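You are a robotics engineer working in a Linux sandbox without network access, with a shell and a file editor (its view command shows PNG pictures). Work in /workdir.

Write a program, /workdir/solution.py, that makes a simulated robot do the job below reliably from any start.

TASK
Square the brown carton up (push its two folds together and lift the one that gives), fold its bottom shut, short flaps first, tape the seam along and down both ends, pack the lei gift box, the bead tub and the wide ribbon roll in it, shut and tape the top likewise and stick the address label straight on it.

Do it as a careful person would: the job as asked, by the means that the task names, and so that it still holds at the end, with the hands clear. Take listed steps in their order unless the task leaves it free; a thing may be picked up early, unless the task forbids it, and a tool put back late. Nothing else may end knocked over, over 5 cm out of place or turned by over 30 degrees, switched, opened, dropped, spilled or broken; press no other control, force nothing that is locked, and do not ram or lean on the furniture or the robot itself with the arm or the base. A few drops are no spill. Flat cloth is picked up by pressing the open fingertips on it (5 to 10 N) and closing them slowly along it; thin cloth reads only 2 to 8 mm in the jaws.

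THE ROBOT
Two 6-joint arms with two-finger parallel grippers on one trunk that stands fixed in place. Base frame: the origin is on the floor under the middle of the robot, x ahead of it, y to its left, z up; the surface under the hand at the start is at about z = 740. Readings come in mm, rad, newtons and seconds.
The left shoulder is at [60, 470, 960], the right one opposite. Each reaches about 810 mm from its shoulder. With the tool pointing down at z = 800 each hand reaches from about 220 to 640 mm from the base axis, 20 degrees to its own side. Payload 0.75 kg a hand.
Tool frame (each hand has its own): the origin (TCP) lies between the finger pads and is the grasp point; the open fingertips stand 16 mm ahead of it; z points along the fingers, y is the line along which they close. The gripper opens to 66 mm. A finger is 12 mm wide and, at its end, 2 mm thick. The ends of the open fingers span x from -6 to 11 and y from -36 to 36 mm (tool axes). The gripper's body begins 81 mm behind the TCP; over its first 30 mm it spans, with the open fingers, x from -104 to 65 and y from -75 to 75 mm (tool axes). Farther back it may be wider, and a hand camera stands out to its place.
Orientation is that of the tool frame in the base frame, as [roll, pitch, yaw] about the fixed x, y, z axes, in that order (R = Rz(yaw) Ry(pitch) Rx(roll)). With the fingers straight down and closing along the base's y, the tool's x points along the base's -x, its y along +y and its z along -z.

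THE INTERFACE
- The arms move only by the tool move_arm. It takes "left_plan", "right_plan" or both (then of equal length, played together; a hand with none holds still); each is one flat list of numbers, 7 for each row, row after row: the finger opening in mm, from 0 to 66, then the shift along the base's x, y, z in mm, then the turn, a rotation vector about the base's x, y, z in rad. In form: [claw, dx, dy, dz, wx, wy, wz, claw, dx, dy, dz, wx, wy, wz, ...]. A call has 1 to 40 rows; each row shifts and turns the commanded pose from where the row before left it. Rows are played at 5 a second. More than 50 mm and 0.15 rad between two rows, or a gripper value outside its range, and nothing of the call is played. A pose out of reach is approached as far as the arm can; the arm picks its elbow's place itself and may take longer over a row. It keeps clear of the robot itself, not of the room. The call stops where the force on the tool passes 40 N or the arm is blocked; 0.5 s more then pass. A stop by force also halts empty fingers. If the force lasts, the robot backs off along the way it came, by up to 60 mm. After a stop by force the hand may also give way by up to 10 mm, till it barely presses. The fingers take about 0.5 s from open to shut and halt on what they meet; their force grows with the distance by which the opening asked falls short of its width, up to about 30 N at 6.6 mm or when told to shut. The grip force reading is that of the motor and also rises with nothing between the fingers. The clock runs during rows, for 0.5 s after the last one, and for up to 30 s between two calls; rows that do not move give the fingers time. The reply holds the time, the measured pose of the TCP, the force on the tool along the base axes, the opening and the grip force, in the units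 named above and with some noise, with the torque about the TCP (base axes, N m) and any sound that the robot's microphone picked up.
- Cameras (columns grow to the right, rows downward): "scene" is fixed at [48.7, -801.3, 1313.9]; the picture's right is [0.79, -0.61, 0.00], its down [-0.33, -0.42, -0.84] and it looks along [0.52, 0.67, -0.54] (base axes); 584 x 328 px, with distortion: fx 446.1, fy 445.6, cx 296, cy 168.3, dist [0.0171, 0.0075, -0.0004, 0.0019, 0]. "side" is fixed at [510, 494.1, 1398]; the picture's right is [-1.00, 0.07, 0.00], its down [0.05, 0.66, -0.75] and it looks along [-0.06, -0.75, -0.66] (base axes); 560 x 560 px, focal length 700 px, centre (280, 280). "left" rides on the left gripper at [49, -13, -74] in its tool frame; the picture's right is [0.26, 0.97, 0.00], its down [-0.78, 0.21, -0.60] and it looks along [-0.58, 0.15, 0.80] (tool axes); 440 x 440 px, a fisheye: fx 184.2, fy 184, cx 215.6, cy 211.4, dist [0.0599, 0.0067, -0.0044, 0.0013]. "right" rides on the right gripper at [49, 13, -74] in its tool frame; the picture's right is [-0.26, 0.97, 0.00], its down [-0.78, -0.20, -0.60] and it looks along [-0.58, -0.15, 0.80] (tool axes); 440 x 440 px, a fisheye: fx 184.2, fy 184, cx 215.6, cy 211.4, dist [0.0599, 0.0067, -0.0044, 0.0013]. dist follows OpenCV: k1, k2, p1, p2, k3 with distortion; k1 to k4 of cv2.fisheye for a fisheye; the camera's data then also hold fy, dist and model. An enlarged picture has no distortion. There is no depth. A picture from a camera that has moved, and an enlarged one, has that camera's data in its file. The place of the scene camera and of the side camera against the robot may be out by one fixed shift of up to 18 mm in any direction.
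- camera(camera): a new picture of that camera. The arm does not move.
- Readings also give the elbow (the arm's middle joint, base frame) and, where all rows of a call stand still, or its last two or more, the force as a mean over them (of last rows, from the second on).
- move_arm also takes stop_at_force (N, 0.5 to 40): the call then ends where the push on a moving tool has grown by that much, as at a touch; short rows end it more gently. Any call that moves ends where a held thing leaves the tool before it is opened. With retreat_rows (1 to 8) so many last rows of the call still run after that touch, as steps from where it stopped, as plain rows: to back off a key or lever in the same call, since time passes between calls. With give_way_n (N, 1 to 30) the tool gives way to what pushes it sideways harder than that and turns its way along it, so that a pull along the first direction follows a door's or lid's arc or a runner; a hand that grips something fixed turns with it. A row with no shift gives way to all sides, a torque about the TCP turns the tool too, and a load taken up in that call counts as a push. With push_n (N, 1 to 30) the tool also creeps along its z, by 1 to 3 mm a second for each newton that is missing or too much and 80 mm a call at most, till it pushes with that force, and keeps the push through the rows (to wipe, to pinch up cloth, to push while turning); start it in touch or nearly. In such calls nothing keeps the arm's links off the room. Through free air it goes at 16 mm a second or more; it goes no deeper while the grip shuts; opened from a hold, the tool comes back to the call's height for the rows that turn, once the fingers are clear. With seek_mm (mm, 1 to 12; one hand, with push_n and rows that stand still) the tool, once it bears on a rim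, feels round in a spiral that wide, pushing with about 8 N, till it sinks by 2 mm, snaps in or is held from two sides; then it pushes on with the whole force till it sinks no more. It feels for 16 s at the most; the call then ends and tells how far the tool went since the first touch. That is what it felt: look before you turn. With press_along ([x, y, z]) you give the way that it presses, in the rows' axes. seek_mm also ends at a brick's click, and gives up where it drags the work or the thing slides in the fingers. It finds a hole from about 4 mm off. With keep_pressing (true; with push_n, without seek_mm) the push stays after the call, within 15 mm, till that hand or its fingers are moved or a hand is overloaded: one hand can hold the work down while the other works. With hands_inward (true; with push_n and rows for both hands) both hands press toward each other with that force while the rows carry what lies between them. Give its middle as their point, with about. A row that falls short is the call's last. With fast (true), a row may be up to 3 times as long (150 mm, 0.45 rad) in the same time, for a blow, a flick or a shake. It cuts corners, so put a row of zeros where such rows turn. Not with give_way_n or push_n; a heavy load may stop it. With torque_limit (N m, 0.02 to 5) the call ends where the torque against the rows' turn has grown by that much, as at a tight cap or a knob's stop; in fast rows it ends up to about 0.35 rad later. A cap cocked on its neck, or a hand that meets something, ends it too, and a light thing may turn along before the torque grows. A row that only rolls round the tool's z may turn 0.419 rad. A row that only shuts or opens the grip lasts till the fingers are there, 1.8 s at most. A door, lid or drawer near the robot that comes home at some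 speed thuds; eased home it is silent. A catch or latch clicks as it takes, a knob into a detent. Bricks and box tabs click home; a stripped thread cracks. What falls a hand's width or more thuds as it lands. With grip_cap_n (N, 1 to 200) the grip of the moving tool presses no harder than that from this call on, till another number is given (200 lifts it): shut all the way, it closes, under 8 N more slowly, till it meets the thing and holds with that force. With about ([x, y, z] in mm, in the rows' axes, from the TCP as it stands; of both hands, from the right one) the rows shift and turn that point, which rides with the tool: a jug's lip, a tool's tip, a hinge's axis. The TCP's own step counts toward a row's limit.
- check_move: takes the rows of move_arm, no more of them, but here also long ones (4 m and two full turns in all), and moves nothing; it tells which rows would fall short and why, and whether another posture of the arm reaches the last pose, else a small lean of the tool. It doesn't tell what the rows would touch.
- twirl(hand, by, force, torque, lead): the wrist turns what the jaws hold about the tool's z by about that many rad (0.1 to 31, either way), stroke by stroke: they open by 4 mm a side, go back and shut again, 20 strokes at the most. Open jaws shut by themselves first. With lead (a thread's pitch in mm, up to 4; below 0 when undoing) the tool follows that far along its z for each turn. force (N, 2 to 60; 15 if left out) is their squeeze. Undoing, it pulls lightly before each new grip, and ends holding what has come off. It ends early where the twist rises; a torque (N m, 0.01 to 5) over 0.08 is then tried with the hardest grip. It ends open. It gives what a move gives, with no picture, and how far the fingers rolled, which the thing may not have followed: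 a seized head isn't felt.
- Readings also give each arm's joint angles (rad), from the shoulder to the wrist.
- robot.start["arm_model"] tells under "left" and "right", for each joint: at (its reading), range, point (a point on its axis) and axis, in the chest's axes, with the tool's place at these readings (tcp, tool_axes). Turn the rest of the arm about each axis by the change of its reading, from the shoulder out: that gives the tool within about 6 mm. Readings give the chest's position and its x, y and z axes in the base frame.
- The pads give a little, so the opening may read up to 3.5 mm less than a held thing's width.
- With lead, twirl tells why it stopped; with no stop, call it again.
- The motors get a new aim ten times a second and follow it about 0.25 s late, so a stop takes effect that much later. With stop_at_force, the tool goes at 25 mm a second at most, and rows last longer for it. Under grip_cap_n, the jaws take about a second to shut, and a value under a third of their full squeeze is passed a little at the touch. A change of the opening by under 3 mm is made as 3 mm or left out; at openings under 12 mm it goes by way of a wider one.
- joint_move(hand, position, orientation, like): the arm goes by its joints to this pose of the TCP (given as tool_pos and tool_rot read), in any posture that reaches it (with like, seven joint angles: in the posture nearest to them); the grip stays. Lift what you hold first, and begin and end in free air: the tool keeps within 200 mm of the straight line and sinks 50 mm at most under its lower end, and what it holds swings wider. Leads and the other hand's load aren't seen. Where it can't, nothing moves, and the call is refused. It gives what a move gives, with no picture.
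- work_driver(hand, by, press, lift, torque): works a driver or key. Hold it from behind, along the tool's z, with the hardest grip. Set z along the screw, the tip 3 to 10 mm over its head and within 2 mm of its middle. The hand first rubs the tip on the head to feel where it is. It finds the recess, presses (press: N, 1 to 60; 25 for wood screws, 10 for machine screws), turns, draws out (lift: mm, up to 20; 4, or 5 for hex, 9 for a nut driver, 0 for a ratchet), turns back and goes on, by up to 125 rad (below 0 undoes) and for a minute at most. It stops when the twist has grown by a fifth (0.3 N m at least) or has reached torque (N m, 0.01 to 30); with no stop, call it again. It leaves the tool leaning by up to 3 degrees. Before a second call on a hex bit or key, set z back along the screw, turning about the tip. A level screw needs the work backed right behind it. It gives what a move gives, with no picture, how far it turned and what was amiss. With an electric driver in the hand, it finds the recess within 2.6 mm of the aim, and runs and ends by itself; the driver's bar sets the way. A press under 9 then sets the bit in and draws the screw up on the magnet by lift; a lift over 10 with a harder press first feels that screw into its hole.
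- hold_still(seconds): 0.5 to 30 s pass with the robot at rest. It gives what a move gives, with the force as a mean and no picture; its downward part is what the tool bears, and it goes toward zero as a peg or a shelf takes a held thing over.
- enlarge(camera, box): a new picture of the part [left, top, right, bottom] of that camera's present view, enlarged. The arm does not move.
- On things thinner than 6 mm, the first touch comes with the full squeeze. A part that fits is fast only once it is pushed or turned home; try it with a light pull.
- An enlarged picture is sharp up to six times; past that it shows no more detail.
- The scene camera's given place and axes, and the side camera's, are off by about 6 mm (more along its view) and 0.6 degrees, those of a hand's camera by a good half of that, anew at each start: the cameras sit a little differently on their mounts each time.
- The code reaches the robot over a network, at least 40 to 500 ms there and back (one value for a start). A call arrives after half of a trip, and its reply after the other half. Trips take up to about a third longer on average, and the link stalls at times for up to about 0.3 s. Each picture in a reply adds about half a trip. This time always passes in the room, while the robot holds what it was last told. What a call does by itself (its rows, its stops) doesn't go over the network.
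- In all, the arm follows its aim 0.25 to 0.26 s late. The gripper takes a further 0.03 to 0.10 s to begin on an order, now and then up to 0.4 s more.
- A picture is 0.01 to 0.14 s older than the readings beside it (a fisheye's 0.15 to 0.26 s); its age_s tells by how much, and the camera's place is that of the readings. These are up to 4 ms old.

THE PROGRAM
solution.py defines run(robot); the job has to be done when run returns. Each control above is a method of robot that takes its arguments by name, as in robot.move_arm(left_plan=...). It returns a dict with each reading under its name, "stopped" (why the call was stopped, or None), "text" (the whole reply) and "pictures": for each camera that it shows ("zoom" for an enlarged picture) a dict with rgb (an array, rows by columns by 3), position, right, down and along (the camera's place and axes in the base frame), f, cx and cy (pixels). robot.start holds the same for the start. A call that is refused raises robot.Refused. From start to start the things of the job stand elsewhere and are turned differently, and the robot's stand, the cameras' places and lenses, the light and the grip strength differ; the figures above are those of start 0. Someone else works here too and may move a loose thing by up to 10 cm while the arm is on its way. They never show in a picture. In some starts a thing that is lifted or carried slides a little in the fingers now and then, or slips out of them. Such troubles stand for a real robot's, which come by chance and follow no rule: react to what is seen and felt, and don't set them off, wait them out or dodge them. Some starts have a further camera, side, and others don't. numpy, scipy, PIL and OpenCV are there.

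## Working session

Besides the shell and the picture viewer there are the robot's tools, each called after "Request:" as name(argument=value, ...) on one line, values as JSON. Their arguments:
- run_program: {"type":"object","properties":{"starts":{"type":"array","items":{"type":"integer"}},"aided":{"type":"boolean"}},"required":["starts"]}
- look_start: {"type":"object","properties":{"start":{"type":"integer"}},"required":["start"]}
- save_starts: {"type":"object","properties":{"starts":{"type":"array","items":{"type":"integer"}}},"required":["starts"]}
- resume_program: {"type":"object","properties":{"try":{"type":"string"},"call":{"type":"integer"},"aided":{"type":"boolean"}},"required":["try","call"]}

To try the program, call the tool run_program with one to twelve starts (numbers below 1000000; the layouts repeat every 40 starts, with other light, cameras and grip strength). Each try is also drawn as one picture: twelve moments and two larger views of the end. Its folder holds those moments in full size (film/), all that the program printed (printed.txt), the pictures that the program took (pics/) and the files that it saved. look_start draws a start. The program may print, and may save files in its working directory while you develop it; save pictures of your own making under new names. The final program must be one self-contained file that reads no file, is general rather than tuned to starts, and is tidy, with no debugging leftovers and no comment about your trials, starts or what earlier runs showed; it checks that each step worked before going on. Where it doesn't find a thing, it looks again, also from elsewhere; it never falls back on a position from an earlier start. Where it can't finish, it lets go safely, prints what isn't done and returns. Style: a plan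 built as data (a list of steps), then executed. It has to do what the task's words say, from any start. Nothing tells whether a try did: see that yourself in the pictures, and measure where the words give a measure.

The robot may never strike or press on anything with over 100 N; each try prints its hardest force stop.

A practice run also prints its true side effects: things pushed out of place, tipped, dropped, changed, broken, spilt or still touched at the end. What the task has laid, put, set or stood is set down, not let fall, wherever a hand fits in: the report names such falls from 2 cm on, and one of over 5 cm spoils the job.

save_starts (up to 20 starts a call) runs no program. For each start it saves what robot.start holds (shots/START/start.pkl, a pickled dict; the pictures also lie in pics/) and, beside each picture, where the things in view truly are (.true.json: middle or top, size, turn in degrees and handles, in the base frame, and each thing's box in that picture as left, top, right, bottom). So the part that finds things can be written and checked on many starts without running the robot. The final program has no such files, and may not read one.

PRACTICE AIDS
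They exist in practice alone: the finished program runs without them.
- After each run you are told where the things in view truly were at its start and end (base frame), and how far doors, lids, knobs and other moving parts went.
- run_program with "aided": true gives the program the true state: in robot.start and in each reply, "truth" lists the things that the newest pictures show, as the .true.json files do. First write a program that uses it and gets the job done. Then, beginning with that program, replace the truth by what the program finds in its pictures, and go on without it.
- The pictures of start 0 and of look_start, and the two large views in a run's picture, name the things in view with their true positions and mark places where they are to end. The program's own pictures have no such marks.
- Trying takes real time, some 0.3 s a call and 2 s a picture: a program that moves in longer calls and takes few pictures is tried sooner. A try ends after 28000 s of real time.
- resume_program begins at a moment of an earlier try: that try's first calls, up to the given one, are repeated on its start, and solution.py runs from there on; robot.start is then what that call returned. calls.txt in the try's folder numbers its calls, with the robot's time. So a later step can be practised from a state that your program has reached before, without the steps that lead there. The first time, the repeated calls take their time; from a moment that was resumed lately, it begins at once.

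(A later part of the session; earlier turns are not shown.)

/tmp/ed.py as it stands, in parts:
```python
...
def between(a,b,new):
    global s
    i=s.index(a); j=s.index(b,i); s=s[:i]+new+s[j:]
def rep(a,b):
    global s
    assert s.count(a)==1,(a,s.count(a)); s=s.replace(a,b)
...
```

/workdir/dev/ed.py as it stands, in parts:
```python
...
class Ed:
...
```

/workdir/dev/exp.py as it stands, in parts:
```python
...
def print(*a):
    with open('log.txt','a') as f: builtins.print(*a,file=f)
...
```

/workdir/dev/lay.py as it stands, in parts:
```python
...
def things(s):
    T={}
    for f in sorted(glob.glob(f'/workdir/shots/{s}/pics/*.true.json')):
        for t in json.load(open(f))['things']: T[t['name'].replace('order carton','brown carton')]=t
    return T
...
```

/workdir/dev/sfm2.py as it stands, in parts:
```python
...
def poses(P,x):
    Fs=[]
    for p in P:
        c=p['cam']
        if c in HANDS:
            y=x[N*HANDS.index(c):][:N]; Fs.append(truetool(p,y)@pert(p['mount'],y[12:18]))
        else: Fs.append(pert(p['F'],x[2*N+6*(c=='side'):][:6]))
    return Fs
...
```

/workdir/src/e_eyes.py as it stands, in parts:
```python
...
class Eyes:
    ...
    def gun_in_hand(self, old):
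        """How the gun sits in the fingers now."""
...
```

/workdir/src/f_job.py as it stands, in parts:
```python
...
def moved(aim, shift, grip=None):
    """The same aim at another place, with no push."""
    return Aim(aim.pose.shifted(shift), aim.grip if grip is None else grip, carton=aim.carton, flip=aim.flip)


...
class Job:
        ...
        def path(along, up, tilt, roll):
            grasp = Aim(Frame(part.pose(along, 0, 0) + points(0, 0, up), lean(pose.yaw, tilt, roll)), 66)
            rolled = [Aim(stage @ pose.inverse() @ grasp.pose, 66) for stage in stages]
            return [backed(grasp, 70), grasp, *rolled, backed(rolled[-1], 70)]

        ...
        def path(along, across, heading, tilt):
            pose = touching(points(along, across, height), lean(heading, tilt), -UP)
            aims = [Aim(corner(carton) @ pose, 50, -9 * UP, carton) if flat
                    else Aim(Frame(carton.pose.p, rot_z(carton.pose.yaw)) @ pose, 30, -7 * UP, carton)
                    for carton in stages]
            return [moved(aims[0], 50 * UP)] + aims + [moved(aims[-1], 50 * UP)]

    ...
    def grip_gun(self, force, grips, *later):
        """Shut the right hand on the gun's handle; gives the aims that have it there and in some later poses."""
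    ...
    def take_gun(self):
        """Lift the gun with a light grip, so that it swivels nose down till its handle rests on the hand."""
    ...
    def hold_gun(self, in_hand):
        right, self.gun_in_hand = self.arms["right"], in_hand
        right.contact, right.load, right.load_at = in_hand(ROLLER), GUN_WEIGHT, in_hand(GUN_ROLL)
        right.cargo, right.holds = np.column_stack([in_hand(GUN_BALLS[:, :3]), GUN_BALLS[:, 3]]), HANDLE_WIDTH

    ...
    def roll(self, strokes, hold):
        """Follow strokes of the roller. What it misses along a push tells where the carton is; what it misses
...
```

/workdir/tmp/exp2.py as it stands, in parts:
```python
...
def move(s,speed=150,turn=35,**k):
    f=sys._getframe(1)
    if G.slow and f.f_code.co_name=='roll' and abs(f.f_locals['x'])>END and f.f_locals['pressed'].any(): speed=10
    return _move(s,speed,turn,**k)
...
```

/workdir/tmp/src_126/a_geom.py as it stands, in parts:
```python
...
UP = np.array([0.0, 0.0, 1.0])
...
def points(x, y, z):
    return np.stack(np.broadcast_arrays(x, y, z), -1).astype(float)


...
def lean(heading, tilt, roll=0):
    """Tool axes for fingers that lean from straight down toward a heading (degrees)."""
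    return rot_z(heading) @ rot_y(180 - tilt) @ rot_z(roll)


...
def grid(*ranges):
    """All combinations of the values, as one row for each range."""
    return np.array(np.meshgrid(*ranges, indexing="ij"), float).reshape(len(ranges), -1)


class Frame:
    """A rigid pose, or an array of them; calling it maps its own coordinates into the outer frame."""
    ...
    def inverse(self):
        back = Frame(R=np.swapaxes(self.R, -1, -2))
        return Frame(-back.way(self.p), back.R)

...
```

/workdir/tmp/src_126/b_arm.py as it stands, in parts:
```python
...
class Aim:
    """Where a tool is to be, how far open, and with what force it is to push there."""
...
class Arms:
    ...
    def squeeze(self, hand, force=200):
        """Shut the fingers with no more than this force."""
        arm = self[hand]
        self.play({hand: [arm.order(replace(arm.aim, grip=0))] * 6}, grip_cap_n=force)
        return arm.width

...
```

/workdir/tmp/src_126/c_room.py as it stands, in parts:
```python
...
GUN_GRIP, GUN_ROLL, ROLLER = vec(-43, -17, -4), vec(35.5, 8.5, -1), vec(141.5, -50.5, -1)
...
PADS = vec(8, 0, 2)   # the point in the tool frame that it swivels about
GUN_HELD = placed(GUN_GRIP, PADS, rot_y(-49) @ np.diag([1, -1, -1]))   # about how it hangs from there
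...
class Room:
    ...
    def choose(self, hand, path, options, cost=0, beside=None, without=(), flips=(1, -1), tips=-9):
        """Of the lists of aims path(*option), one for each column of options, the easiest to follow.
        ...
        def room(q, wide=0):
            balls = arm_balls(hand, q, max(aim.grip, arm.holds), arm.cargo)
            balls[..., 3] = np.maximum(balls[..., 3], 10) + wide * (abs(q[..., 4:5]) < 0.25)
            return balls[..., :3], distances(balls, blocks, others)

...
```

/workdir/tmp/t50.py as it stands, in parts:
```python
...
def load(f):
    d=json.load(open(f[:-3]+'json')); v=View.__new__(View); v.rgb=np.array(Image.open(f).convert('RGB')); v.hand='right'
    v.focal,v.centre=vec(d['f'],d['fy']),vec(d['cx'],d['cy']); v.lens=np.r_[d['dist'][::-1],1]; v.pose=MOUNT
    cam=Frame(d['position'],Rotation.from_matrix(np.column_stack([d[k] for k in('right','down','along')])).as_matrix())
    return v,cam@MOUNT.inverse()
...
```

```bash
cd /workdir && sed -n 1,50p src/f_job.py && sed -n 720,935p src/f_job.py
```

```text
from e_eyes import *
from functools import partial

# ---------------------------------------------------------------- the job

TIP = vec(2, 0, 16)                       # the middle of the fingers' ends, in the tool frame
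NAIL = vec(7, 0, 16)                      # their corner on the camera's side
GRIPPING = 40                             # fingertips that lean farther than this slide on card
GAPING, PIN_MOMENT = 20, 1150             # how far it stays open once prised; what holds it down then (N mm)
KEPT = 0.6                                # a flap keeps this part of the angle that it was bent to
# A short flap's angle as it is creased, with the fingers' opening and their push.
CREASING = (23, 66, 0), (55, 66, 0), (80, 66, 3), (105, 66, 5), (128, 56, 5), (154, 25, 3)
WORK_SPOTS = grid(range(340, 441, 10), range(-320, -139, 10), range(-74, -37, 3))   # x, y, yaw for taping
WORK_SPOT, WORK_LEEWAY = (355, -190, -47), (80, 80, 16)
TURNING_SPOTS = grid(range(340, 501, 20), range(-350, -99, 25), range(-110, -49, 10))
SHORT_FLAP, LONG_FLAP = {"left": 3, "right": 1}, {"left": 2, "right": 0}
# Where the goods go in the carton: all in its middle, where the short flaps pass them when they are creased.
PACKED = {"gift box": Frame((0, 0, -26), rot_z(90)), "ribbon roll": Frame((0, 31, 9.5), rot_z(90)),
          "bead tub": Frame((0, -29, 12.5), rot_z(90))}


# The roller's strokes: along the carton, up it, the handle's slant, and the push in these two directions.
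# It goes round the corners unpressed, since the soft arm would slip off them.
WALL_RUN, TOP_RUN, FREE = END + ROLLER_RADIUS, TOP + ROLLER_RADIUS, (0, 0)
TAPE_START = [
    [(WALL_RUN + 14, TOP - 40, -58, FREE)],
    [(WALL_RUN, TOP - 40, -58, FREE), (WALL_RUN, TOP - 40, -58, (-6, 0))],
    [(WALL_RUN, TOP - 23, -64, (-6, 1))],
    [(WALL_RUN, TOP - 8, -71, (-6, 0))],
    [(WALL_RUN + 2, TOP - 4, -68, FREE), (WALL_RUN + 1, TOP_RUN + 8, -50, (0, 1))],
    [(END - 20, TOP_RUN + 8, -16, (-1, 0))],
    [(END - 20, TOP_RUN, -10, (-1, -8))],
    [(60, TOP_RUN, -5, (-1, -8))],
    [(30, TOP_RUN, 0, (-1, -8))]]
TAPE_TOP = [
    [(-20, TOP_RUN, 5, (-1.5, -8))],
    [(-65, TOP_RUN, 10, (-1.5, -8))],
    [(-END + 10, TOP_RUN, 12, (-1.5, -8))],
    [(-END + 6, TOP_RUN + 6, 20, (-1, 1)), (-WALL_RUN - 8, TOP_RUN + 3, 64, (-2, 1))],
    [(-WALL_RUN - 8, TOP - 12, 80, (-1, 0))]]
TAPE_END = [
    [(-WALL_RUN, TOP - 12, 80, FREE), (-WALL_RUN, TOP - 12, 80, (6, 0))],
    [(-WALL_RUN, TOP - 48, 78, (6, -3))],
    [(-WALL_RUN - 6, TOP - 48, 76, FREE)]]
TAPE_ON, TAPE_OFF = (WALL_RUN + 25, TOP - 34, -54, FREE), (-WALL_RUN - 75, TOP - 20, 32, FREE)
TRACK = vec(0, 7, 0)   # the gun hangs so far short of where its colour shows it
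# Where the left hand may hold meanwhile: its opening, and its places across the carton.
TAPE_RUN = [(66, 0, TAPE_START), (0, (52, 58), TAPE_TOP), (0, (0, 15, 30), TAPE_END)]

# Grips on the gun's handle: along it, the fingers' turn against it, their tilt and their roll.
            if i is None:
                self.packing_plan(name, item, carton)
                return None
            spot = Frame(spots.p[i], spots.R[i])
            room.bear(2, name)
            room.allow(free[i] - 10, name)
            self.packing_plan(name, replace(item, pose=spot), carton)
            return spot, self.transfer_plan("left", name, item, spot, range(0, 31, 10), 0, carton)

        room, item = self.room, self.room.things[name][0]
        x, y, yaw = grid(range(280, 461, 20), range(-120, 101, 20), -60 if item.round else range(-180, -29, 15))
        spots = Frame(points(x, y, TABLE_Z + item.size[2] / 2), rot_z(yaw))
        balls = wrapping(item, spots, (0, 60, 120))
        free = np.minimum(distances(balls, room.blocks(carton, (name, "table"))),
                          self.eyes.on_table(balls[..., :3]) - 37).min(0)
        far = np.max([length(spots.p - shoulder) for shoulder in SHOULDER.values()], 0)
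        merit = np.minimum(free, 50) - far - abs(yaw + 90) / 3
        candidates = [i for i in np.argsort(-merit) if free[i] > 2 and far[i] < 660]
        return room.easiest(passing, [None, *candidates[:8], *candidates[8:40:4]], name)

    def pack(self, name):
        inside = lambda: np.all(abs(self.carton.pose.inverse()(self.eyes.poses[name].p))[:2] < (END, SIDE))
        if name not in self.room.things:
            with suppress(Trouble):
                self.eyes.seek(name)
            if inside():
                return self.room.things.pop(name, None)
        self.set_upright(name)
        if passing := self.ready(partial(self.passing_plan, name)):
            self.park("right")
            self.transfer("left", name, *passing, 60)
        plan = self.packing_plan(name, self.room.things[name][0], self.carton)
        self.park("left")
        self.transfer("right", name, self.carton.pose @ PACKED[name], plan, 172 - PACKED[name].p[2])
        del self.room.things[name]

    # ------------------------------------------------------------ taping

    def gun_plan(self, grips, *guns):
        """Aims over the gun's handle, and round it as the gun goes through some poses."""
        def path(along, *way):
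            grasps = [Aim(gun @ Frame(GUN_GRIP + points(along, 0, 0), lean(*way)), 60) for gun in guns]
            return [moved(grasps[0], 65 * UP)] + grasps

        return self.room.choose("right", path, grips, abs(grips.T) @ (0.01, 0.2, 0.02, 0.002), None, ("gun",), [1])

    def grip_gun(self, force, grips, *later):
        """Shut the right hand on the gun's handle; gives the aims that have it there and in some later poses."""
        self.room.travel(right=self.gun_plan(grips, self.eyes.poses["gun"], *later)[0])
        grips, gun = grips[:, grips[3] == self.room.chosen[3]], self.eyes.confirm("gun", "right")
        for back in (0, 5, 10):   # too wide a grip has a finger on the gun's side plate
            _, *grasps = self.gun_plan((grips.T - (back, 0, 0, 0)).T, gun, *later)
            self.arms.move(right=[Aim(grip=60)] * (4 if back else 0) + [moved(grasps[0], 40 * UP)], speed=60)
            self.arms.settle("right")
            self.arms.move(right=grasps[0], speed=60)
            if (width := self.arms.squeeze("right", force)) < HANDLE_WIDTH + 2.7:
                break
        if abs(width - HANDLE_WIDTH) > 8:
            raise Trouble("the gun's handle is not in the fingers")
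        note("width", self.arms["right"].width)
        return [moved(grasp, 0, 0) for grasp in grasps]

    def release_gun(self, gun):
        here = Aim(self.arms["right"].aim.pose, 60)
        self.eyes.put("gun", gun)
        self.arms.move(right=[here] * 4 + [moved(here, 70 * UP)])

    def room_for_gun(self, gun, blocks=None):
        blocks = blocks or self.room.blocks(without=("gun", "table"))
        return distances(np.c_[gun(GUN_BALLS[:, :3]), GUN_BALLS[:, 3]], blocks).min()

    def gun_way(self, start, goal):
        """As much of the gun's way over the table to a goal as the room and the wrist allow in one go."""
        for shift, turn in sorted(grid((0, 0.5, 1), (0, 0.3, 0.6, 1)).T, key=sum)[:0:-1]:
            way = [Frame(start.toward(goal, done * shift).p, start.toward(goal, done * turn).R)
                   for done in np.linspace(0.2, 1, 5)]
            if min(map(self.room_for_gun, way)) > min(self.room_for_gun(start), self.room_for_gun(goal), 5) - 8:
                with self.room.trying():
                    self.gun_plan(SLIDING_GRIPS, start, *way)
                    return way
        raise Trouble("the gun has no room")

    def shift_gun(self, goal, within=12):
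        for _ in range(6):
            start = self.set_upright("gun")
            if length(start.p - goal.p) < within and abs(wrap(start.yaw - goal.yaw)) < 10:
                return
            self.park("left")
            way = self.gun_way(start, goal)
            grasps = self.grip_gun(200, SLIDING_GRIPS, *way)
            self.arms.move(right=[moved(aim, 3 * UP) for aim in grasps], speed=60, turn=25)
            self.arms.settle("right", within=3)
            self.release_gun(way[-1])
            self.eyes.confirm("gun", "right")
        raise Trouble("the gun does not slide")

    def clear_gun(self):
        """Slide the gun to the right as far as there is room, so that a hand fits beside the carton."""
        x, home, z = self.gun_home.p
        places = [Frame((max(x, 420), y, z)) for y in range(-680, int(home) - 25, 20)]
        self.gun_place = next((place for place in places if self.room_for_gun(place) > 30), self.gun_home)
        self.shift_gun(self.gun_place)

    def restore_gun(self):
        """Slide the gun back to where it was found, or as near to that as the carton lets it."""
        places = [self.gun_home.shifted((0, -aside, 0)) for aside in range(0, 36, 5)]
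        free = (place for place in places if self.room_for_gun(place, self.carton.blocks()) > 5)
        self.shift_gun(next(free, places[-1]))

    def take_gun(self):
        """Lift the gun with a light grip, so that it swivels nose down till its handle rests on the hand."""
        grasp, = self.grip_gun(12, TAPING_GRIPS)
        self.taken, self.put_back = "gun", partial(self.lay_gun_down, self.eyes.poses["gun"], grasp)
        del self.room.things["gun"]
        self.hold_gun(GUN_HELD)
        self.arms.move(right=moved(grasp, 190 * UP), speed=70, wait=2)
        self.arms.squeeze("right")
        self.gun_hanging = self.eyes.gun_in_hand(GUN_HELD)
        self.hold_gun(self.gun_hanging)

    def hold_gun(self, in_hand):
        right, self.gun_in_hand = self.arms["right"], in_hand
        right.contact, right.load, right.load_at = in_hand(ROLLER), GUN_WEIGHT, in_hand(GUN_ROLL)
        right.cargo, right.holds = np.column_stack([in_hand(GUN_BALLS[:, :3]), GUN_BALLS[:, 3]]), HANDLE_WIDTH

    def lay_gun_down(self, gun, grasp):
        """Let the gun down nose first, so that it swivels back to level in the fingers."""
        self.room.travel(right=moved(grasp, 190 * UP))
        self.arms.move(right=moved(grasp, 30 * UP), speed=70)
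        self.arms["right"].empty()
        self.put_back = None
        self.arms.move(right=grasp, speed=30)
        self.release_gun(gun)

    def stroke(self, carton, legs, before=TAPE_ON):
        """The aims that have the roller over the seam, with the handle slanting the way that it goes,
        though less than asked where the arm would be stretched or come near the robot's stand.
        The hand keeps its attitude if the gun swivels aside. Once the roller grips the card,
        the hand also returns to its own line, which swivels the gun back."""
        hanging, roller, box = self.gun_hanging, self.gun_in_hand(ROLLER), carton.pose
        nose_down = np.degrees(np.arctan2(hanging.R[2, 0], hanging.R[0, 0]))
        upright = np.array([[0, -1, 0], [0, 0, 1], [-1, 0, 0]]) @ rot_y(nose_down)
        swivel = upright[1] * (upright[1] @ (roller - hanging(ROLLER)))
        aims, less, self.slant_lost = [], np.arange(0, 25, 2), 0
        for (x, z, slant, push), (*_, earlier) in zip(legs, [before] + legs):
            at, rolling = (x, 0, z) + self.felt + self.lead, length(vec(push, earlier)).min() > 4
            poses, i = box @ placed(roller - rolling * swivel, at, rot_y(np.sign(slant) * less - slant) @ upright), 0
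            if abs(slant) > 45:
                q, spare = posture("right", poses)
                ease = np.minimum(spare - 28, 200 * (JOINT_RANGE[1, 1] + self.arms["right"].offset[1] - q[:, 1]) - 12)
                room = distances(arm_balls("right", q, HANDLE_WIDTH), PLATFORM[:1]).min(1)
                i = np.minimum(ease, room).clip(max=0).argmax()
            self.slant_lost = max(self.slant_lost, less[i] if slant > 0 else 2.5 * (less[i] + min(slant + 58, 0)))
            aims.append(Aim(Frame(poses.p[i], poses.R[i]), 0, box.way(push[0], 0, push[1])))
        return aims

    def taping_plan(self, carton):
        """Make sure that the gun can run over a carton, and give the left hand's holds."""
        self.gun_hanging, self.felt, self.lead = GUN_HELD, TRACK, np.zeros(3)
        self.rolled = TAPE_ON
        self.hold_gun(GUN_HELD)
        try:
            aims = self.stroke(carton, [TAPE_ON] + [legs[-1] for legs in TAPE_START + TAPE_TOP + TAPE_END] + [TAPE_OFF])
            self.room.allow(12 - self.slant_lost * 1.2, "gun")
            self.room.choose("right", lambda _: aims, grid(0), 0, [], ("carton", "gun"), [1])
            return [self.press_top(carton, *part) for part in TAPE_RUN]
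        finally:
            self.arms["right"].empty()

    def roll(self, strokes, hold):
        """Follow strokes of the roller. What it misses along a push tells where the carton is; what it misses
        where it is free to go is made up for by aiming beyond. A stroke that has left the seam is made again."""
        def lifted(x, z, slant, push):
            return (*(x, z) - 6 * unit(push), slant, FREE)

        right, box = self.arms["right"], self.carton.pose.inverse()
        for stroke in strokes:
            x, z, _, push = end = stroke[-1]
            pressed = np.abs((push[0], 0, push[1])) > 4
            again = [lifted(*end), lifted(*self.rolled[:3], push), self.rolled, end] if pressed.any() else [end]
            for legs in [stroke] + [again] * 3:
                aims = self.stroke(self.carton, legs, self.rolled)
                self.arms.move(right=aims, left=[countering(hold, aim) for aim in aims], speed=55, turn=28, wait=1)
                self.hold_gun(self.eyes.gun_in_hand(self.gun_in_hand))
                miss = (x, 0, z) + self.felt - box(right.pose(right.contact))
                note("roll", vec(x, z), miss, self.lead, self.felt)
                if length(right.contact - self.gun_hanging(ROLLER)) > (50 if x > -END else 85):
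                    raise Trouble("the gun has slid in the fingers")
                if length(miss * pressed) > 16 or length(right.aim.pose.p - right.pose.p) > 40:
                    raise Trouble("the roller is not on the carton")
                lag = box.way(right.aim.pose(right.contact) - right.pose(right.contact))
                self.lead = np.clip(self.lead + 0.7 * (lag - self.lead) * ~pressed, -14, 14)
                self.felt = self.felt - miss * pressed * (1, 0, 0.5)
                if abs(miss[1]) < 7 and (pressed.any() or length(miss) < 7):
                    break
            self.rolled = end

    def press_top(self, carton, grip, places, strokes):
        """Left-hand aims over and on the carton's top, as near its middle as the gun's strokes allow."""
        box, beside = carton.pose, self.stroke(carton, sum(strokes, []))

        def path(x, y, heading, tilt, roll):
            aim = Aim(touching(box(x, y, TOP), lean(box.yaw + heading, tilt, roll), -UP), grip, -18 * UP,
                      replace(carton, upper=SHUT))
            return [moved(aim, 65 * UP if grip else 38 * UP)] + [countering(aim, stroke) for stroke in beside]

        options = grid(range(-85, -24, 10), places, range(-20, 21, 10) if grip else range(-75, 1, 15),
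                       range(20, GRIPPING + 1, 10), range(0, 360, 180 if grip else 20))
        x, y, heading = options[:3]
        cost = abs(heading) * grip / 6600 + (y - x) / 100
        return self.room.choose("left", path, options, cost, [beside[0]] + beside)[:2]

    def tape(self):
        """Run tape up one end, along the seam and down the other, while the left hand holds the carton."""
        self.shift_gun(self.gun_place, 30)
        if self.carton.upper == SHUT and self.eyes.sees_tape():
```

```bash
cd /workdir; for s in 99 95 90 81 102; do echo == $s; grep -n "variant\|TROUBLE\|RECOVER" runs/127_start$s/log.txt | cut -c1-200; done
```

```text
== 99
24:145 TROUBLE a move ended early: stopped in row 14 (right hand): the force on the tool passed its limit at 40 N (the readings are from after the stop); the commanded pose is now the measured one ['s
31:173 TROUBLE a move ended early: stopped in row 14 (right hand): the force on the tool passed its limit at 40 N (the readings are from after the stop); the commanded pose is now the measured one ['s
80:350 == variant B
96:382 TROUBLE the gun has slid in the fingers
97:392 == variant D
115:428 TROUBLE the gun has slid in the fingers
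116:438 == variant A
134:474 TROUBLE the gun has slid in the fingers
135:484 == variant C
190:597 == variant E
195:608 TROUBLE a move ended early: stopped in row 6 (right hand): the held thing left the tool; the commanded pose is now the measured one
== 95
68:286 == variant D
132:423 == variant A
186:535 == variant C
202:571 TROUBLE the gun has slid in the fingers
203:581 == variant B
226:635 TROUBLE the roller is not on the carton
227:645 == variant E
234:663 TROUBLE a move ended early: stopped in row 34 (right hand): the held thing left the tool; the commanded pose is now the measured one
== 90
34:181 TROUBLE the carton does not slide ['square:462', 'bring:341'] 
69:312 TROUBLE a move ended early: {'right': 'row 11 (row 11: joint 5 at its end (1 is at the shoulder); short by 42.0 mm and 0.105 rad)'} ['stand_on_end:525', 'bring:340', 'find_carton:373', 'look_at
102:425 == variant D
147:522 == variant A
191:615 == variant C
236:708 == variant B
321:866 == variant E
328:883 TROUBLE a move ended early: stopped in row 7 (right hand): the held thing left the tool; the commanded pose is now the measured one
== 81
61:278 == variant B
79:314 TROUBLE the gun has slid in the fingers
80:324 == variant D
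122:407 TROUBLE the carton is not where it was
123:418 == variant A
129:432 TROUBLE a move ended early: stopped in row 14 (right hand): the held thing left the tool; the commanded pose is now the measured one
130:437 == variant C
154:501 TROUBLE the gun has slid in the fingers
155:511 == variant E
== 102
66:288 == variant B
72:302 TROUBLE a move ended early: stopped in row 19 (right hand): the held thing left the tool; the commanded pose is now the measured one
73:307 == variant D
139:455 == variant A
159:495 TROUBLE the gun has slid in the fingers
160:505 == variant C
205:604 == variant E
```

```bash
cd /workdir && sed -n 50,66p src/f_job.py && sed -n 935,965p src/f_job.py && grep -n "PADS\|GUN_GRIP\|GUN_HELD" src/*.py && grep -n "def gun_in_hand" -A26 src/e_eyes.py && cat src/g_plan.py
```

```text
# Grips on the gun's handle: along it, the fingers' turn against it, their tilt and their roll.
SLIDING_GRIPS = grid((-20, -50, -80), (-8, 0, 8), (-15, 0, 20, 40), (0, 180))
TAPING_GRIPS = grid(0, range(-16, 17), 0, 180)

LABELLED = Frame((0, 33, TOP))   # where the label goes: lengthwise on the far half of the top
LABEL_FREE = 97                  # how much of it stands out of the fingers


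def touching(at, R, way, grip=0):
    """The tool pose whose foremost fingertip edge along a way lies on the surface through a point."""
    reach = np.abs(way @ R) @ vec(5, 2 + grip / 2, 0)
    return placed(TIP, at - np.multiply.outer(reach, way), R)


def moved(aim, shift, grip=None):
    """The same aim at another place, with no push."""
    return Aim(aim.pose.shifted(shift), aim.grip if grip is None else grip, carton=aim.carton, flip=aim.flip)
        if self.carton.upper == SHUT and self.eyes.sees_tape():
            return
        holds = self.ready(self.taping_plan)
        self.take_gun()
        self.room.travel(right=self.stroke(self.carton, [TAPE_ON])[0])
        for (grip, _, strokes), (over, on) in zip(TAPE_RUN, holds):
            self.approach(left=over)
            self.arms.move(left=[replace(on, push=on.push * grip / 200), on], speed=50)
            self.room.carton = on.carton
            self.roll(strokes, on)
            note("see")
            self.let_go(left=over)
        self.park("left")
        self.arms.move(right=self.stroke(self.carton, [TAPE_OFF]), speed=55, turn=28)
        self.put_back()
        if not self.eyes.sees_tape():
            raise Trouble("the tape has a gap")

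    # ------------------------------------------------------------ labelling

    def label_plan(self, carton):
        """How the left hand draws the label off by the end that stands out, and takes it aside to uncover the feeder;
        and how it swings it down about its other end."""
        def pinch(frame, grip, way):
            return Aim(frame @ placed(TIP, vec(LABEL[0] / 2 - LABEL_FREE, 0, 0), lean(*way)), grip, carton=carton)

        def taking(*way):
            stages = (-48, 40, 66), (-43, 8, 26), (4 * min(self.room.failures, 2), 0, 26), (-15, 2, 0), (-110, 50, 0)
            *aims, off = (pinch(self.eyes.poses["label"] @ Frame((x, 0, z)), grip, way) for x, z, grip in stages)
            return aims + [off, moved(off, off.pose.way(-55, 0, 0) + 60 * UP)]

src/c_room.py:121:GUN_GRIP, GUN_ROLL, ROLLER = vec(-43, -17, -4), vec(35.5, 8.5, -1), vec(141.5, -50.5, -1)
src/c_room.py:123:PADS = vec(8, 0, 2)   # the point in the tool frame that it swivels about
src/c_room.py:124:GUN_HELD = placed(GUN_GRIP, PADS, rot_y(-49) @ np.diag([1, -1, -1]))   # about how it hangs from there
src/e_eyes.py:420:        pose = lambda *v: old @ placed(GUN_GRIP, GUN_GRIP + v[:3], rot(np.radians(v[3:])))
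src/f_job.py:761:            grasps = [Aim(gun @ Frame(GUN_GRIP + points(along, 0, 0), lean(*way)), 60) for gun in guns]
src/f_job.py:834:        self.hold_gun(GUN_HELD)
src/f_job.py:837:        self.gun_hanging = self.eyes.gun_in_hand(GUN_HELD)
src/f_job.py:878:        self.gun_hanging, self.felt, self.lead = GUN_HELD, TRACK, np.zeros(3)
src/f_job.py:880:        self.hold_gun(GUN_HELD)
416:    def gun_in_hand(self, old):
417-        """How the gun sits in the fingers now."""
418-        view, = self.snap("right")
419-        tool = view.pose @ (view.mount @ self.arms["right"].camera_error).inverse()
420-        pose = lambda *v: old @ placed(GUN_GRIP, GUN_GRIP + v[:3], rot(np.radians(v[3:])))
421-        values, quality = self.fit([view], "red", lambda *v: SHAPES["gun"].at(tool @ pose(*v)), np.full(6, 0.4), 3)
422-        note("gun", pose(*values), quality)
423-        if quality < SHAPES["gun"].good:
424-            raise Trouble("the gun is not in the hand")
425-        return pose(*values)
from f_job import *

# ---------------------------------------------------------------- the plan

TRIES = 8
PLAN = [
    ("find the things", Job.survey),
    ("make room beside the carton", Job.clear_gun),
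    ("square the carton up", Job.square),
    ("stand it bottom up", Job.stand_on_end),
    ("fold the bottom's short flaps", Job.fold_short_flaps),
    ("fold the bottom's far long flap", Job.fold_far_flap),
    ("fold the bottom's near long flap", Job.fold_near_flap),
    ("tape the bottom", Job.tape),
    ("turn the carton over", Job.turn_over),
    ("bend the long flaps out of the way", Job.spread_flaps, -88),
    ("pack the lei gift box", Job.pack, "gift box"),
    ("pack the ribbon roll", Job.pack, "ribbon roll"),
    ("pack the bead tub", Job.pack, "bead tub"),
    ("fold the top's short flaps", Job.fold_short_flaps),
    ("fold the top's far long flap", Job.fold_far_flap),
    ("fold the top's near long flap", Job.fold_near_flap),
    ("tape the top", Job.tape),
    ("take the label off its backing", Job.take_label),
    ("lay it on the carton", Job.lay_label),
    ("press it on", Job.press_label),
    ("put the tape gun back", Job.restore_gun),
    ("take the hands away", Job.park, *HANDS),
]


def attempt(job, name, action, *arguments):
    """Try a step till its checks pass; after a failure the hands let go and it begins with a new look."""
    failures = (Trouble, job.arms.robot.Refused)
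    for job.room.failures in range(TRIES):
        try:
            if job.room.failures:
                job.recover()
            action(job, *arguments)
            return True
        except failures as trouble:
            note("trouble", trouble)
            print(f"At {job.arms.time:.0f} s, trying to {name}: {trouble}")
    for finish in (job.recover, partial(job.park, *HANDS)):
        with suppress(*failures):
            finish()
    return False


def run(robot):
    job = Job(robot)
    for number, step in enumerate(PLAN):
        if not attempt(job, *step):
            print("Not done: " + "; ".join(name for name, *_ in PLAN[number:]))
            return
    print(f"Done after {job.arms.time:.0f} s.")
```

```bash
cd /workdir && cat > tmp/t61.py <<'E'
import pickle, numpy as np
R=[]
for s in [96,99,95,83,81,102,88,90]:
    for v, res, rows in pickle.load(open(f'runs/127_start{s}/exp.pkl','rb')):
        if rows:
            p=np.array([r['pads'] for r in rows])
            R.append((p[0][2], s, v, res[:22], len(rows), rows[0]['w'], p[0][0], rows[0]['F'], [round(r['slant']) for r in rows[:5]], [int(r['d'][1]) for r in rows[:6]], [int(r['d'][2]) for r in rows[:6]]))
for r in sorted(R): print('%5.1f %3d %s %-22s n%2d w%.1f x%.0f F%.0f'%r[:8], *r[8:])
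E
python3 tmp/t61.py
```

```text
 -9.5  90 A ok                     n18 w21.8 x-43 F31 [58, 58, 64, 70, 50] [1, 3, 8, 9, 9, 9] [0, 1, 2, 3, 3, 2]
 -9.3  95 B the roller is not on t n 8 w22.0 x-50 F25 [58, 58, 63, 63, 63] [-1, 15, 19, 19, 21, 21] [3, 8, 23, 25, 27, 37]
 -8.0  96 A the roller is not on t n 8 w21.9 x-46 F25 [58, 59, 64, 64, 64] [-2, 6, 22, 22, 25, 26] [0, -2, 12, 25, 28, 30]
 -7.7  95 C the gun has slid in th n 4 w21.8 x-45 F26 [58, 58, 64, 64] [-1, 3, 16, 25] [3, 3, 23, 42]
 -7.7  99 B the gun has slid in th n 5 w21.7 x-45 F26 [58, 58, 59, 64, 65] [0, 0, 3, 16, 27] [3, 2, 2, 22, 48]
 -7.0 102 A the gun has slid in th n 7 w21.9 x-47 F29 [58, 59, 64, 64, 64] [0, 1, 6, 12, 18, 24] [1, 3, 8, 20, 30, 39]
 -6.7 102 E ok                     n18 w21.9 x-44 F28 [58, 58, 58, 58, 50] [0, 3, 5, 7, 5, 5] [1, -1, 1, 0, 1, 0]
 -6.5  99 D the gun has slid in th n 5 w22.0 x-45 F27 [58, 59, 64, 65, 65] [0, 2, 11, 24, 33] [2, 2, 13, 34, 56]
 -6.3  83 C the gun has slid in th n10 w22.0 x-46 F21 [58, 58, 64, 64, 64] [-1, 2, 13, 27, 32, 32] [0, 3, 7, 20, 22, 27]
 -6.3  83 E the gun has slid in th n 5 w22.0 x-44 F21 [58, 58, 59, 58, 59] [-1, 3, 18, 31, 36] [-1, 0, 8, 23, 45]
 -6.0  96 C ok                     n23 w21.9 x-42 F25 [58, 58, 63, 66, 64] [0, 3, 6, 7, 8, 9] [-1, 2, 4, 6, 8, 9]
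 -5.9  96 B the gun has slid in th n 5 w21.9 x-43 F25 [57, 58, 64, 64, 64] [-1, 3, 19, 30, 34] [0, 0, 16, 34, 50]
 -5.7  99 C ok                     n21 w21.7 x-48 F27 [58, 59, 64, 71, 71] [0, 2, 8, 11, 11, 12] [-1, 2, 1, 6, 7, 10]
 -5.7  99 A the gun has slid in th n 5 w21.7 x-46 F27 [58, 59, 65, 64, 65] [-1, 2, 16, 26, 29] [1, 2, 15, 33, 41]
 -5.6  81 C the gun has slid in th n 6 w21.8 x-45 F24 [58, 59, 64, 64, 64] [-1, 2, 11, 17, 26, 33] [0, 0, 11, 19, 26, 39]
 -5.5  96 E the gun has slid in th n27 w21.9 x-51 F24 [57, 57, 58, 58, 57] [-2, -2, 2, 13, 16, 22] [1, 0, 2, 5, 12, 13]
 -5.4  90 C ok                     n18 w21.8 x-44 F30 [58, 58, 64, 70, 50] [1, 1, 4, 3, 3, 5] [-2, 0, 0, 0, 0, -1]
 -5.2  88 A ok                     n20 w21.8 x-39 F23 [57, 58, 58, 64, 70] [1, 0, 9, 19, 19, 22] [0, 0, 1, 5, 6, 3]
 -5.0  90 B ok                     n38 w21.6 x-44 F30 [57, 58, 58, 63, 63] [0, 2, 6, 7, 10, 10] [-16, -17, -18, -15, -14, -11]
 -5.0  81 B the gun has slid in th n 6 w21.8 x-46 F23 [58, 59, 64, 64, 65] [-2, 0, 14, 23, 32, 36] [-3, -3, 8, 9, 37, 65]
 -4.9  90 D ok                     n17 w21.8 x-42 F30 [58, 58, 64, 70, 50] [0, 2, 4, 5, 5, 4] [0, 0, 1, 0, 0, 1]
 -4.8  88 C ok                     n19 w21.8 x-43 F23 [58, 58, 64, 61, 50] [1, 4, 14, 14, 15, 6] [-2, -1, 1, 1, 0, -2]
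 -4.7  83 A ok                     n18 w22.0 x-43 F21 [58, 58, 64, 70, 50] [-3, 3, 18, 22, 21, 1] [0, -2, 6, 3, 2, -2]
 -4.7  88 D ok                     n19 w21.8 x-44 F23 [58, 58, 63, 70, 50] [1, 6, 17, 18, 21, 4] [0, 3, 4, 4, 5, 0]
 -4.6  88 B ok                     n18 w21.8 x-43 F23 [54, 58, 60, 57, 48] [0, 6, 13, 13, 13, 6] [-1, 0, 4, 4, 1, -1]
 -4.5  95 D ok                     n25 w21.8 x-43 F26 [58, 59, 64, 64, 64] [-1, -1, 8, 12, 15, 16] [1, 6, 9, 7, 11, 12]
 -4.3  95 A ok                     n23 w21.8 x-45 F26 [58, 59, 58, 64, 64] [0, 0, 2, 7, 13, 16] [1, 8, 6, 7, 8, 17]
 -4.2  96 D ok                     n19 w21.6 x-42 F25 [57, 58, 58, 54, 46] [0, 3, 10, 9, 9, 4] [0, 2, 0, 1, 2, 0]
 -4.0  81 E ok                     n43 w21.8 x-45 F23 [58, 58, 59, 58, 58] [-1, -1, 3, 12, 13, 16] [-19, -20, -21, -20, -17, -15]
 -3.4  81 D the carton is not wher n16 w21.8 x-44 F24 [58, 59, 64, 63, 51] [0, 4, 17, 18, 18, 18] [-3, -3, 0, 2, -2, -2]
 -3.0  83 B ok                     n19 w22.0 x-44 F21 [58, 58, 64, 70, 50] [-1, 3, 17, 21, 20, 3] [-2, -4, 5, 2, 3, -5]
 -2.7 102 C ok                     n18 w21.6 x-44 F29 [58, 58, 64, 70, 50] [-1, 0, 3, 3, 4, 4] [-6, -5, -3, -3, -4, -6]
 -2.5 102 D ok                     n25 w21.6 x-44 F28 [58, 58, 58, 64, 70] [0, 0, 1, 3, 3, 5] [-11, -11, -8, -7, -7, -5]
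 -2.2  83 D ok                     n18 w21.8 x-42 F21 [58, 58, 60, 57, 50] [0, 4, 10, 13, 13, 5] [0, -2, -1, -1, 0, -2]
 -1.2  88 E ok                     n22 w21.8 x-45 F22 [54, 59, 59, 58, 58] [0, 1, 7, 16, 21, 19] [2, 6, 9, 7, 8, 7]
```

```bash
cd /workdir && for r in 126 127; do for d in runs/${r}_start*; do echo $d $(ls -tr $d/pics 2>/dev/null | head -1 | xargs -I{} stat -c %y $d/pics/{} | cut -c12-19) $(stat -c %y $d/printed.txt | cut -c12-19) $(stat -c %w $d | cut -c12-19) $(wc -l < $d/calls.txt); done; done; cat dry.sh; nproc; grep -n "def put" -A8 src/e_eyes.py; grep -n "def grid" -A6 src/a_geom.py; grep -n "def recover" -A28 src/f_job.py
```

```text
runs/126_start101 00:00:00 00:38:20 00:01:46 819
runs/126_start102 00:00:00 00:40:58 00:01:46 869
runs/126_start88 00:00:00 00:42:00 00:01:46 873
runs/126_start90 00:00:00 00:15:50 00:02:09 248
runs/126_start92 00:00:00 00:41:56 00:02:31 890
runs/126_start93 00:00:00 00:42:04 00:02:09 958
runs/126_start94 00:00:00 00:40:25 00:02:08 876
runs/126_start95 00:00:00 01:07:43 00:02:30 1450
runs/126_start96 00:00:00 00:51:47 00:02:32 1031
runs/126_start97 00:00:00 00:41:05 00:01:46 808
runs/126_start98 00:00:00 00:40:41 00:02:31 890
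runs/126_start99 00:00:00 00:54:37 00:02:09 1130
runs/127_start102 00:00:00 02:23:26 02:23:25 699
runs/127_start81 00:00:00 02:23:26 02:23:26 690
runs/127_start83 00:00:00 02:23:41 02:23:41 686
runs/127_start88 00:00:00 02:23:26 02:23:26 812
runs/127_start90 00:00:00 02:23:41 02:23:41 888
runs/127_start95 00:00:00 02:23:26 02:23:25 668
runs/127_start96 00:00:00 02:23:41 02:23:40 724
runs/127_start99 00:00:00 02:23:42 02:23:41 613
#!/bin/bash
python3 dev/dry.py "$@" | sed 's/pin -*0.0 -2.0 5 5.0 3.0; //;s/bend [^;]*; //g;s/roll [^;]*; //g;s/spot bring ([^)]*,0) [^;]*; //g' | if [ -z "$TIGHT" ]; then sed 's/tight [^;]*; //g'; else cat; fi | cut -c1-2500
2
233:    def put(self, name, pose):
234-        self.poses[name] = pose
235-        self.room.things[name] = posed(pose, [*SHAPES[name].parts, *SHAPES[name].bulk])
236-
237-    def on_table(self, at):
238-        """How far places lie inside the table's edge."""
239-        return self.poses["table"].inverse()(at)[..., 0]
240-
241-    def match(self, views, name, guess):
73:def grid(*ranges):
74-    """All combinations of the values, as one row for each range."""
75-    return np.array(np.meshgrid(*ranges, indexing="ij"), float).reshape(len(ranges), -1)
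76-
77-
78-class Frame:
79-    """A rigid pose, or an array of them; calling it maps its own coordinates into the outer frame."""
185:    def recover(self):
186-        """Take the hands off whatever they touch, and set down what they still hold."""
187-        self.arms.rest(1)
188-        for hand, arm in reversed(self.arms.arm.items()):
189-            if arm.has_lost_it():
190-                self.eyes.poses[self.taken] = Frame((*arm.pose(arm.cargo[:, :3].mean(0))[:2], TABLE_Z))
191-                self.put_back = None
192-                arm.empty()
193-            with suppress(Trouble):
194-                self.arms.withdraw(hand)
195-        if self.put_back:
196-            self.park(*(hand for hand in HANDS if not self.arms[hand].holds))
197-            self.put_back()
198-
199-    def survey(self):
200-        self.eyes.survey()
201-        self.gun_home = self.gun_place = self.eyes.poses["gun"]
202-
203-    # ------------------------------------------------------------ things that have slipped from the fingers
204-
205-    def tip_over(self, name, hand):
206-        """Grip a fallen thing, and roll it about its length till it tips on by itself."""
207-        def path(along, up, tilt, roll):
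208-            grasp = Aim(Frame(part.pose(along, 0, 0) + points(0, 0, up), lean(pose.yaw, tilt, roll)), 66)
209-            rolled = [Aim(stage @ pose.inverse() @ grasp.pose, 66) for stage in stages]
210-            return [backed(grasp, 70), grasp, *rolled, backed(rolled[-1], 70)]
211-
212-        def resting(stage):
213-            rims = [face for block in posed(stage, shape.bulk or shape.parts) for face in outlines(block)]
```

```bash
cd /workdir && grep -n "TAPING_GRIPS\|SLIDING_GRIPS" src/*.py dev/*.py && cat > tmp/e13.py <<'E'
from ed import *
with Ed('f_job') as e:
    e.rep('''# Grips on the gun's handle: along it, the fingers' turn against it, their tilt and their roll.
SLIDING_GRIPS = grid((-20, -50, -80), (-8, 0, 8), (-15, 0, 20, 40), (0, 180))
TAPING_GRIPS = grid(0, range(-16, 17), 0, 180)
''', '''# Grips on the gun's handle: along it, the fingers' turn against it, their tilt, their roll, and up it.
SLIDING_GRIPS = grid((-20, -50, -80), (-8, 0, 8), (-15, 0, 20, 40), (0, 180), 0)
TAPING_GRIPS = [grid(0, range(-16, 17), 0, 180, up) for up in (5, 8)]
''')
    e.rep('''        def path(along, *way):
            grasps = [Aim(gun @ Frame(GUN_GRIP + points(along, 0, 0), lean(*way)), 60) for gun in guns]
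            return [moved(grasps[0], 65 * UP)] + grasps

        return self.room.choose("right", path, grips, abs(grips.T) @ (0.01, 0.2, 0.02, 0.002), None, ("gun",), [1])
''', '''        def path(along, turn, tilt, roll, up):
            grasps = [Aim(gun @ Frame(GUN_GRIP + points(along, 0, up), lean(turn, tilt, roll)), 60) for gun in guns]
            return [moved(grasps[0], 65 * UP)] + grasps

        return self.room.choose("right", path, grips, abs(grips.T) @ (0.01, 0.2, 0.02, 0.002, 0), None, ("gun",), [1])
''')
    e.rep('(grips.T - (back, 0, 0, 0)).T', '(grips.T - (back, 0, 0, 0, 0)).T')
    e.between('    def take_gun(self):', '    def hold_gun(self, in_hand):', '''    def take_gun(self):
        """Lift the gun with a light grip, so that it swivels nose down till its handle rests on the hand.
        Held low on its handle, it would swivel aside under a push: then it is taken anew, higher up."""
        for grips in TAPING_GRIPS:
            if self.put_back:
                self.put_back()
            grasp, = self.grip_gun(12, grips)
            self.taken, self.put_back = "gun", partial(self.lay_gun_down, self.eyes.poses["gun"], grasp)
            del self.room.things["gun"]
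            self.hold_gun(GUN_HELD)
            self.arms.move(right=moved(grasp, 190 * UP), speed=70, wait=2)
            self.arms.squeeze("right")
            self.gun_hanging = self.eyes.gun_in_hand(GUN_HELD)
            self.hold_gun(self.gun_hanging)
            if self.gun_hanging.inverse()(PADS)[2] > GUN_GRIP[2] - 1:
                break

''')
E
cat dev/ed.py; PYTHONPATH=dev python3 tmp/e13.py && grep -n "def take_gun" -A26 src/f_job.py && grep -n "put_back" src/f_job.py
```

```text
src/f_job.py:51:SLIDING_GRIPS = grid((-20, -50, -80), (-8, 0, 8), (-15, 0, 20, 40), (0, 180))
src/f_job.py:52:TAPING_GRIPS = grid(0, range(-16, 17), 0, 180)
src/f_job.py:798:                    self.gun_plan(SLIDING_GRIPS, start, *way)
src/f_job.py:809:            grasps = self.grip_gun(200, SLIDING_GRIPS, *way)
src/f_job.py:831:        grasp, = self.grip_gun(12, TAPING_GRIPS)
"""with Ed('f_job') as e: e.rep(a,b); e.between(a,b,new)"""
class Ed:
    def __init__(s,n): s.p=f'/workdir/{n}' if '.' in n else f'/workdir/src/{n}.py'; s.s=open(s.p).read()
    def __enter__(s): return s
    def __exit__(s,t,*a):
        if t is None: open(s.p,'w').write(s.s)
    def rep(s,a,b,n=1): assert s.s.count(a)==n,(a,s.s.count(a)); s.s=s.s.replace(a,b)
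    def between(s,a,b,new): assert s.s.count(a)==1,a; i=s.s.index(a); j=s.s.index(b,i) if b else len(s.s); s.s=s.s[:i]+new+s.s[j:]
829:    def take_gun(self):
830-        """Lift the gun with a light grip, so that it swivels nose down till its handle rests on the hand.
831-        Held low on its handle, it would swivel aside under a push: then it is taken anew, higher up."""
832-        for grips in TAPING_GRIPS:
833-            if self.put_back:
834-                self.put_back()
835-            grasp, = self.grip_gun(12, grips)
836-            self.taken, self.put_back = "gun", partial(self.lay_gun_down, self.eyes.poses["gun"], grasp)
837-            del self.room.things["gun"]
838-            self.hold_gun(GUN_HELD)
839-            self.arms.move(right=moved(grasp, 190 * UP), speed=70, wait=2)
840-            self.arms.squeeze("right")
841-            self.gun_hanging = self.eyes.gun_in_hand(GUN_HELD)
842-            self.hold_gun(self.gun_hanging)
843-            if self.gun_hanging.inverse()(PADS)[2] > GUN_GRIP[2] - 1:
844-                break
845-
846-    def hold_gun(self, in_hand):
847-        right, self.gun_in_hand = self.arms["right"], in_hand
848-        right.contact, right.load, right.load_at = in_hand(ROLLER), GUN_WEIGHT, in_hand(GUN_ROLL)
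849-        right.cargo, right.holds = np.column_stack([in_hand(GUN_BALLS[:, :3]), GUN_BALLS[:, 3]]), HANDLE_WIDTH
850-
851-    def lay_gun_down(self, gun, grasp):
852-        """Let the gun down nose first, so that it swivels back to level in the fingers."""
853-        self.room.travel(right=moved(grasp, 190 * UP))
854-        self.arms.move(right=moved(grasp, 30 * UP), speed=70)
855-        self.arms["right"].empty()
134:        self.taken, self.put_back = None, None   # what a hand has picked up, and how to set it down again
191:                self.put_back = None
195:        if self.put_back:
197:            self.put_back()
691:            self.put_back = None
707:        self.taken, self.put_back = name, partial(set_down, Frame(item.pose.p, rot_z(heading)), 60)
833:            if self.put_back:
834:                self.put_back()
836:            self.taken, self.put_back = "gun", partial(self.lay_gun_down, self.eyes.poses["gun"], grasp)
856:        self.put_back = None
955:        self.put_back()
```

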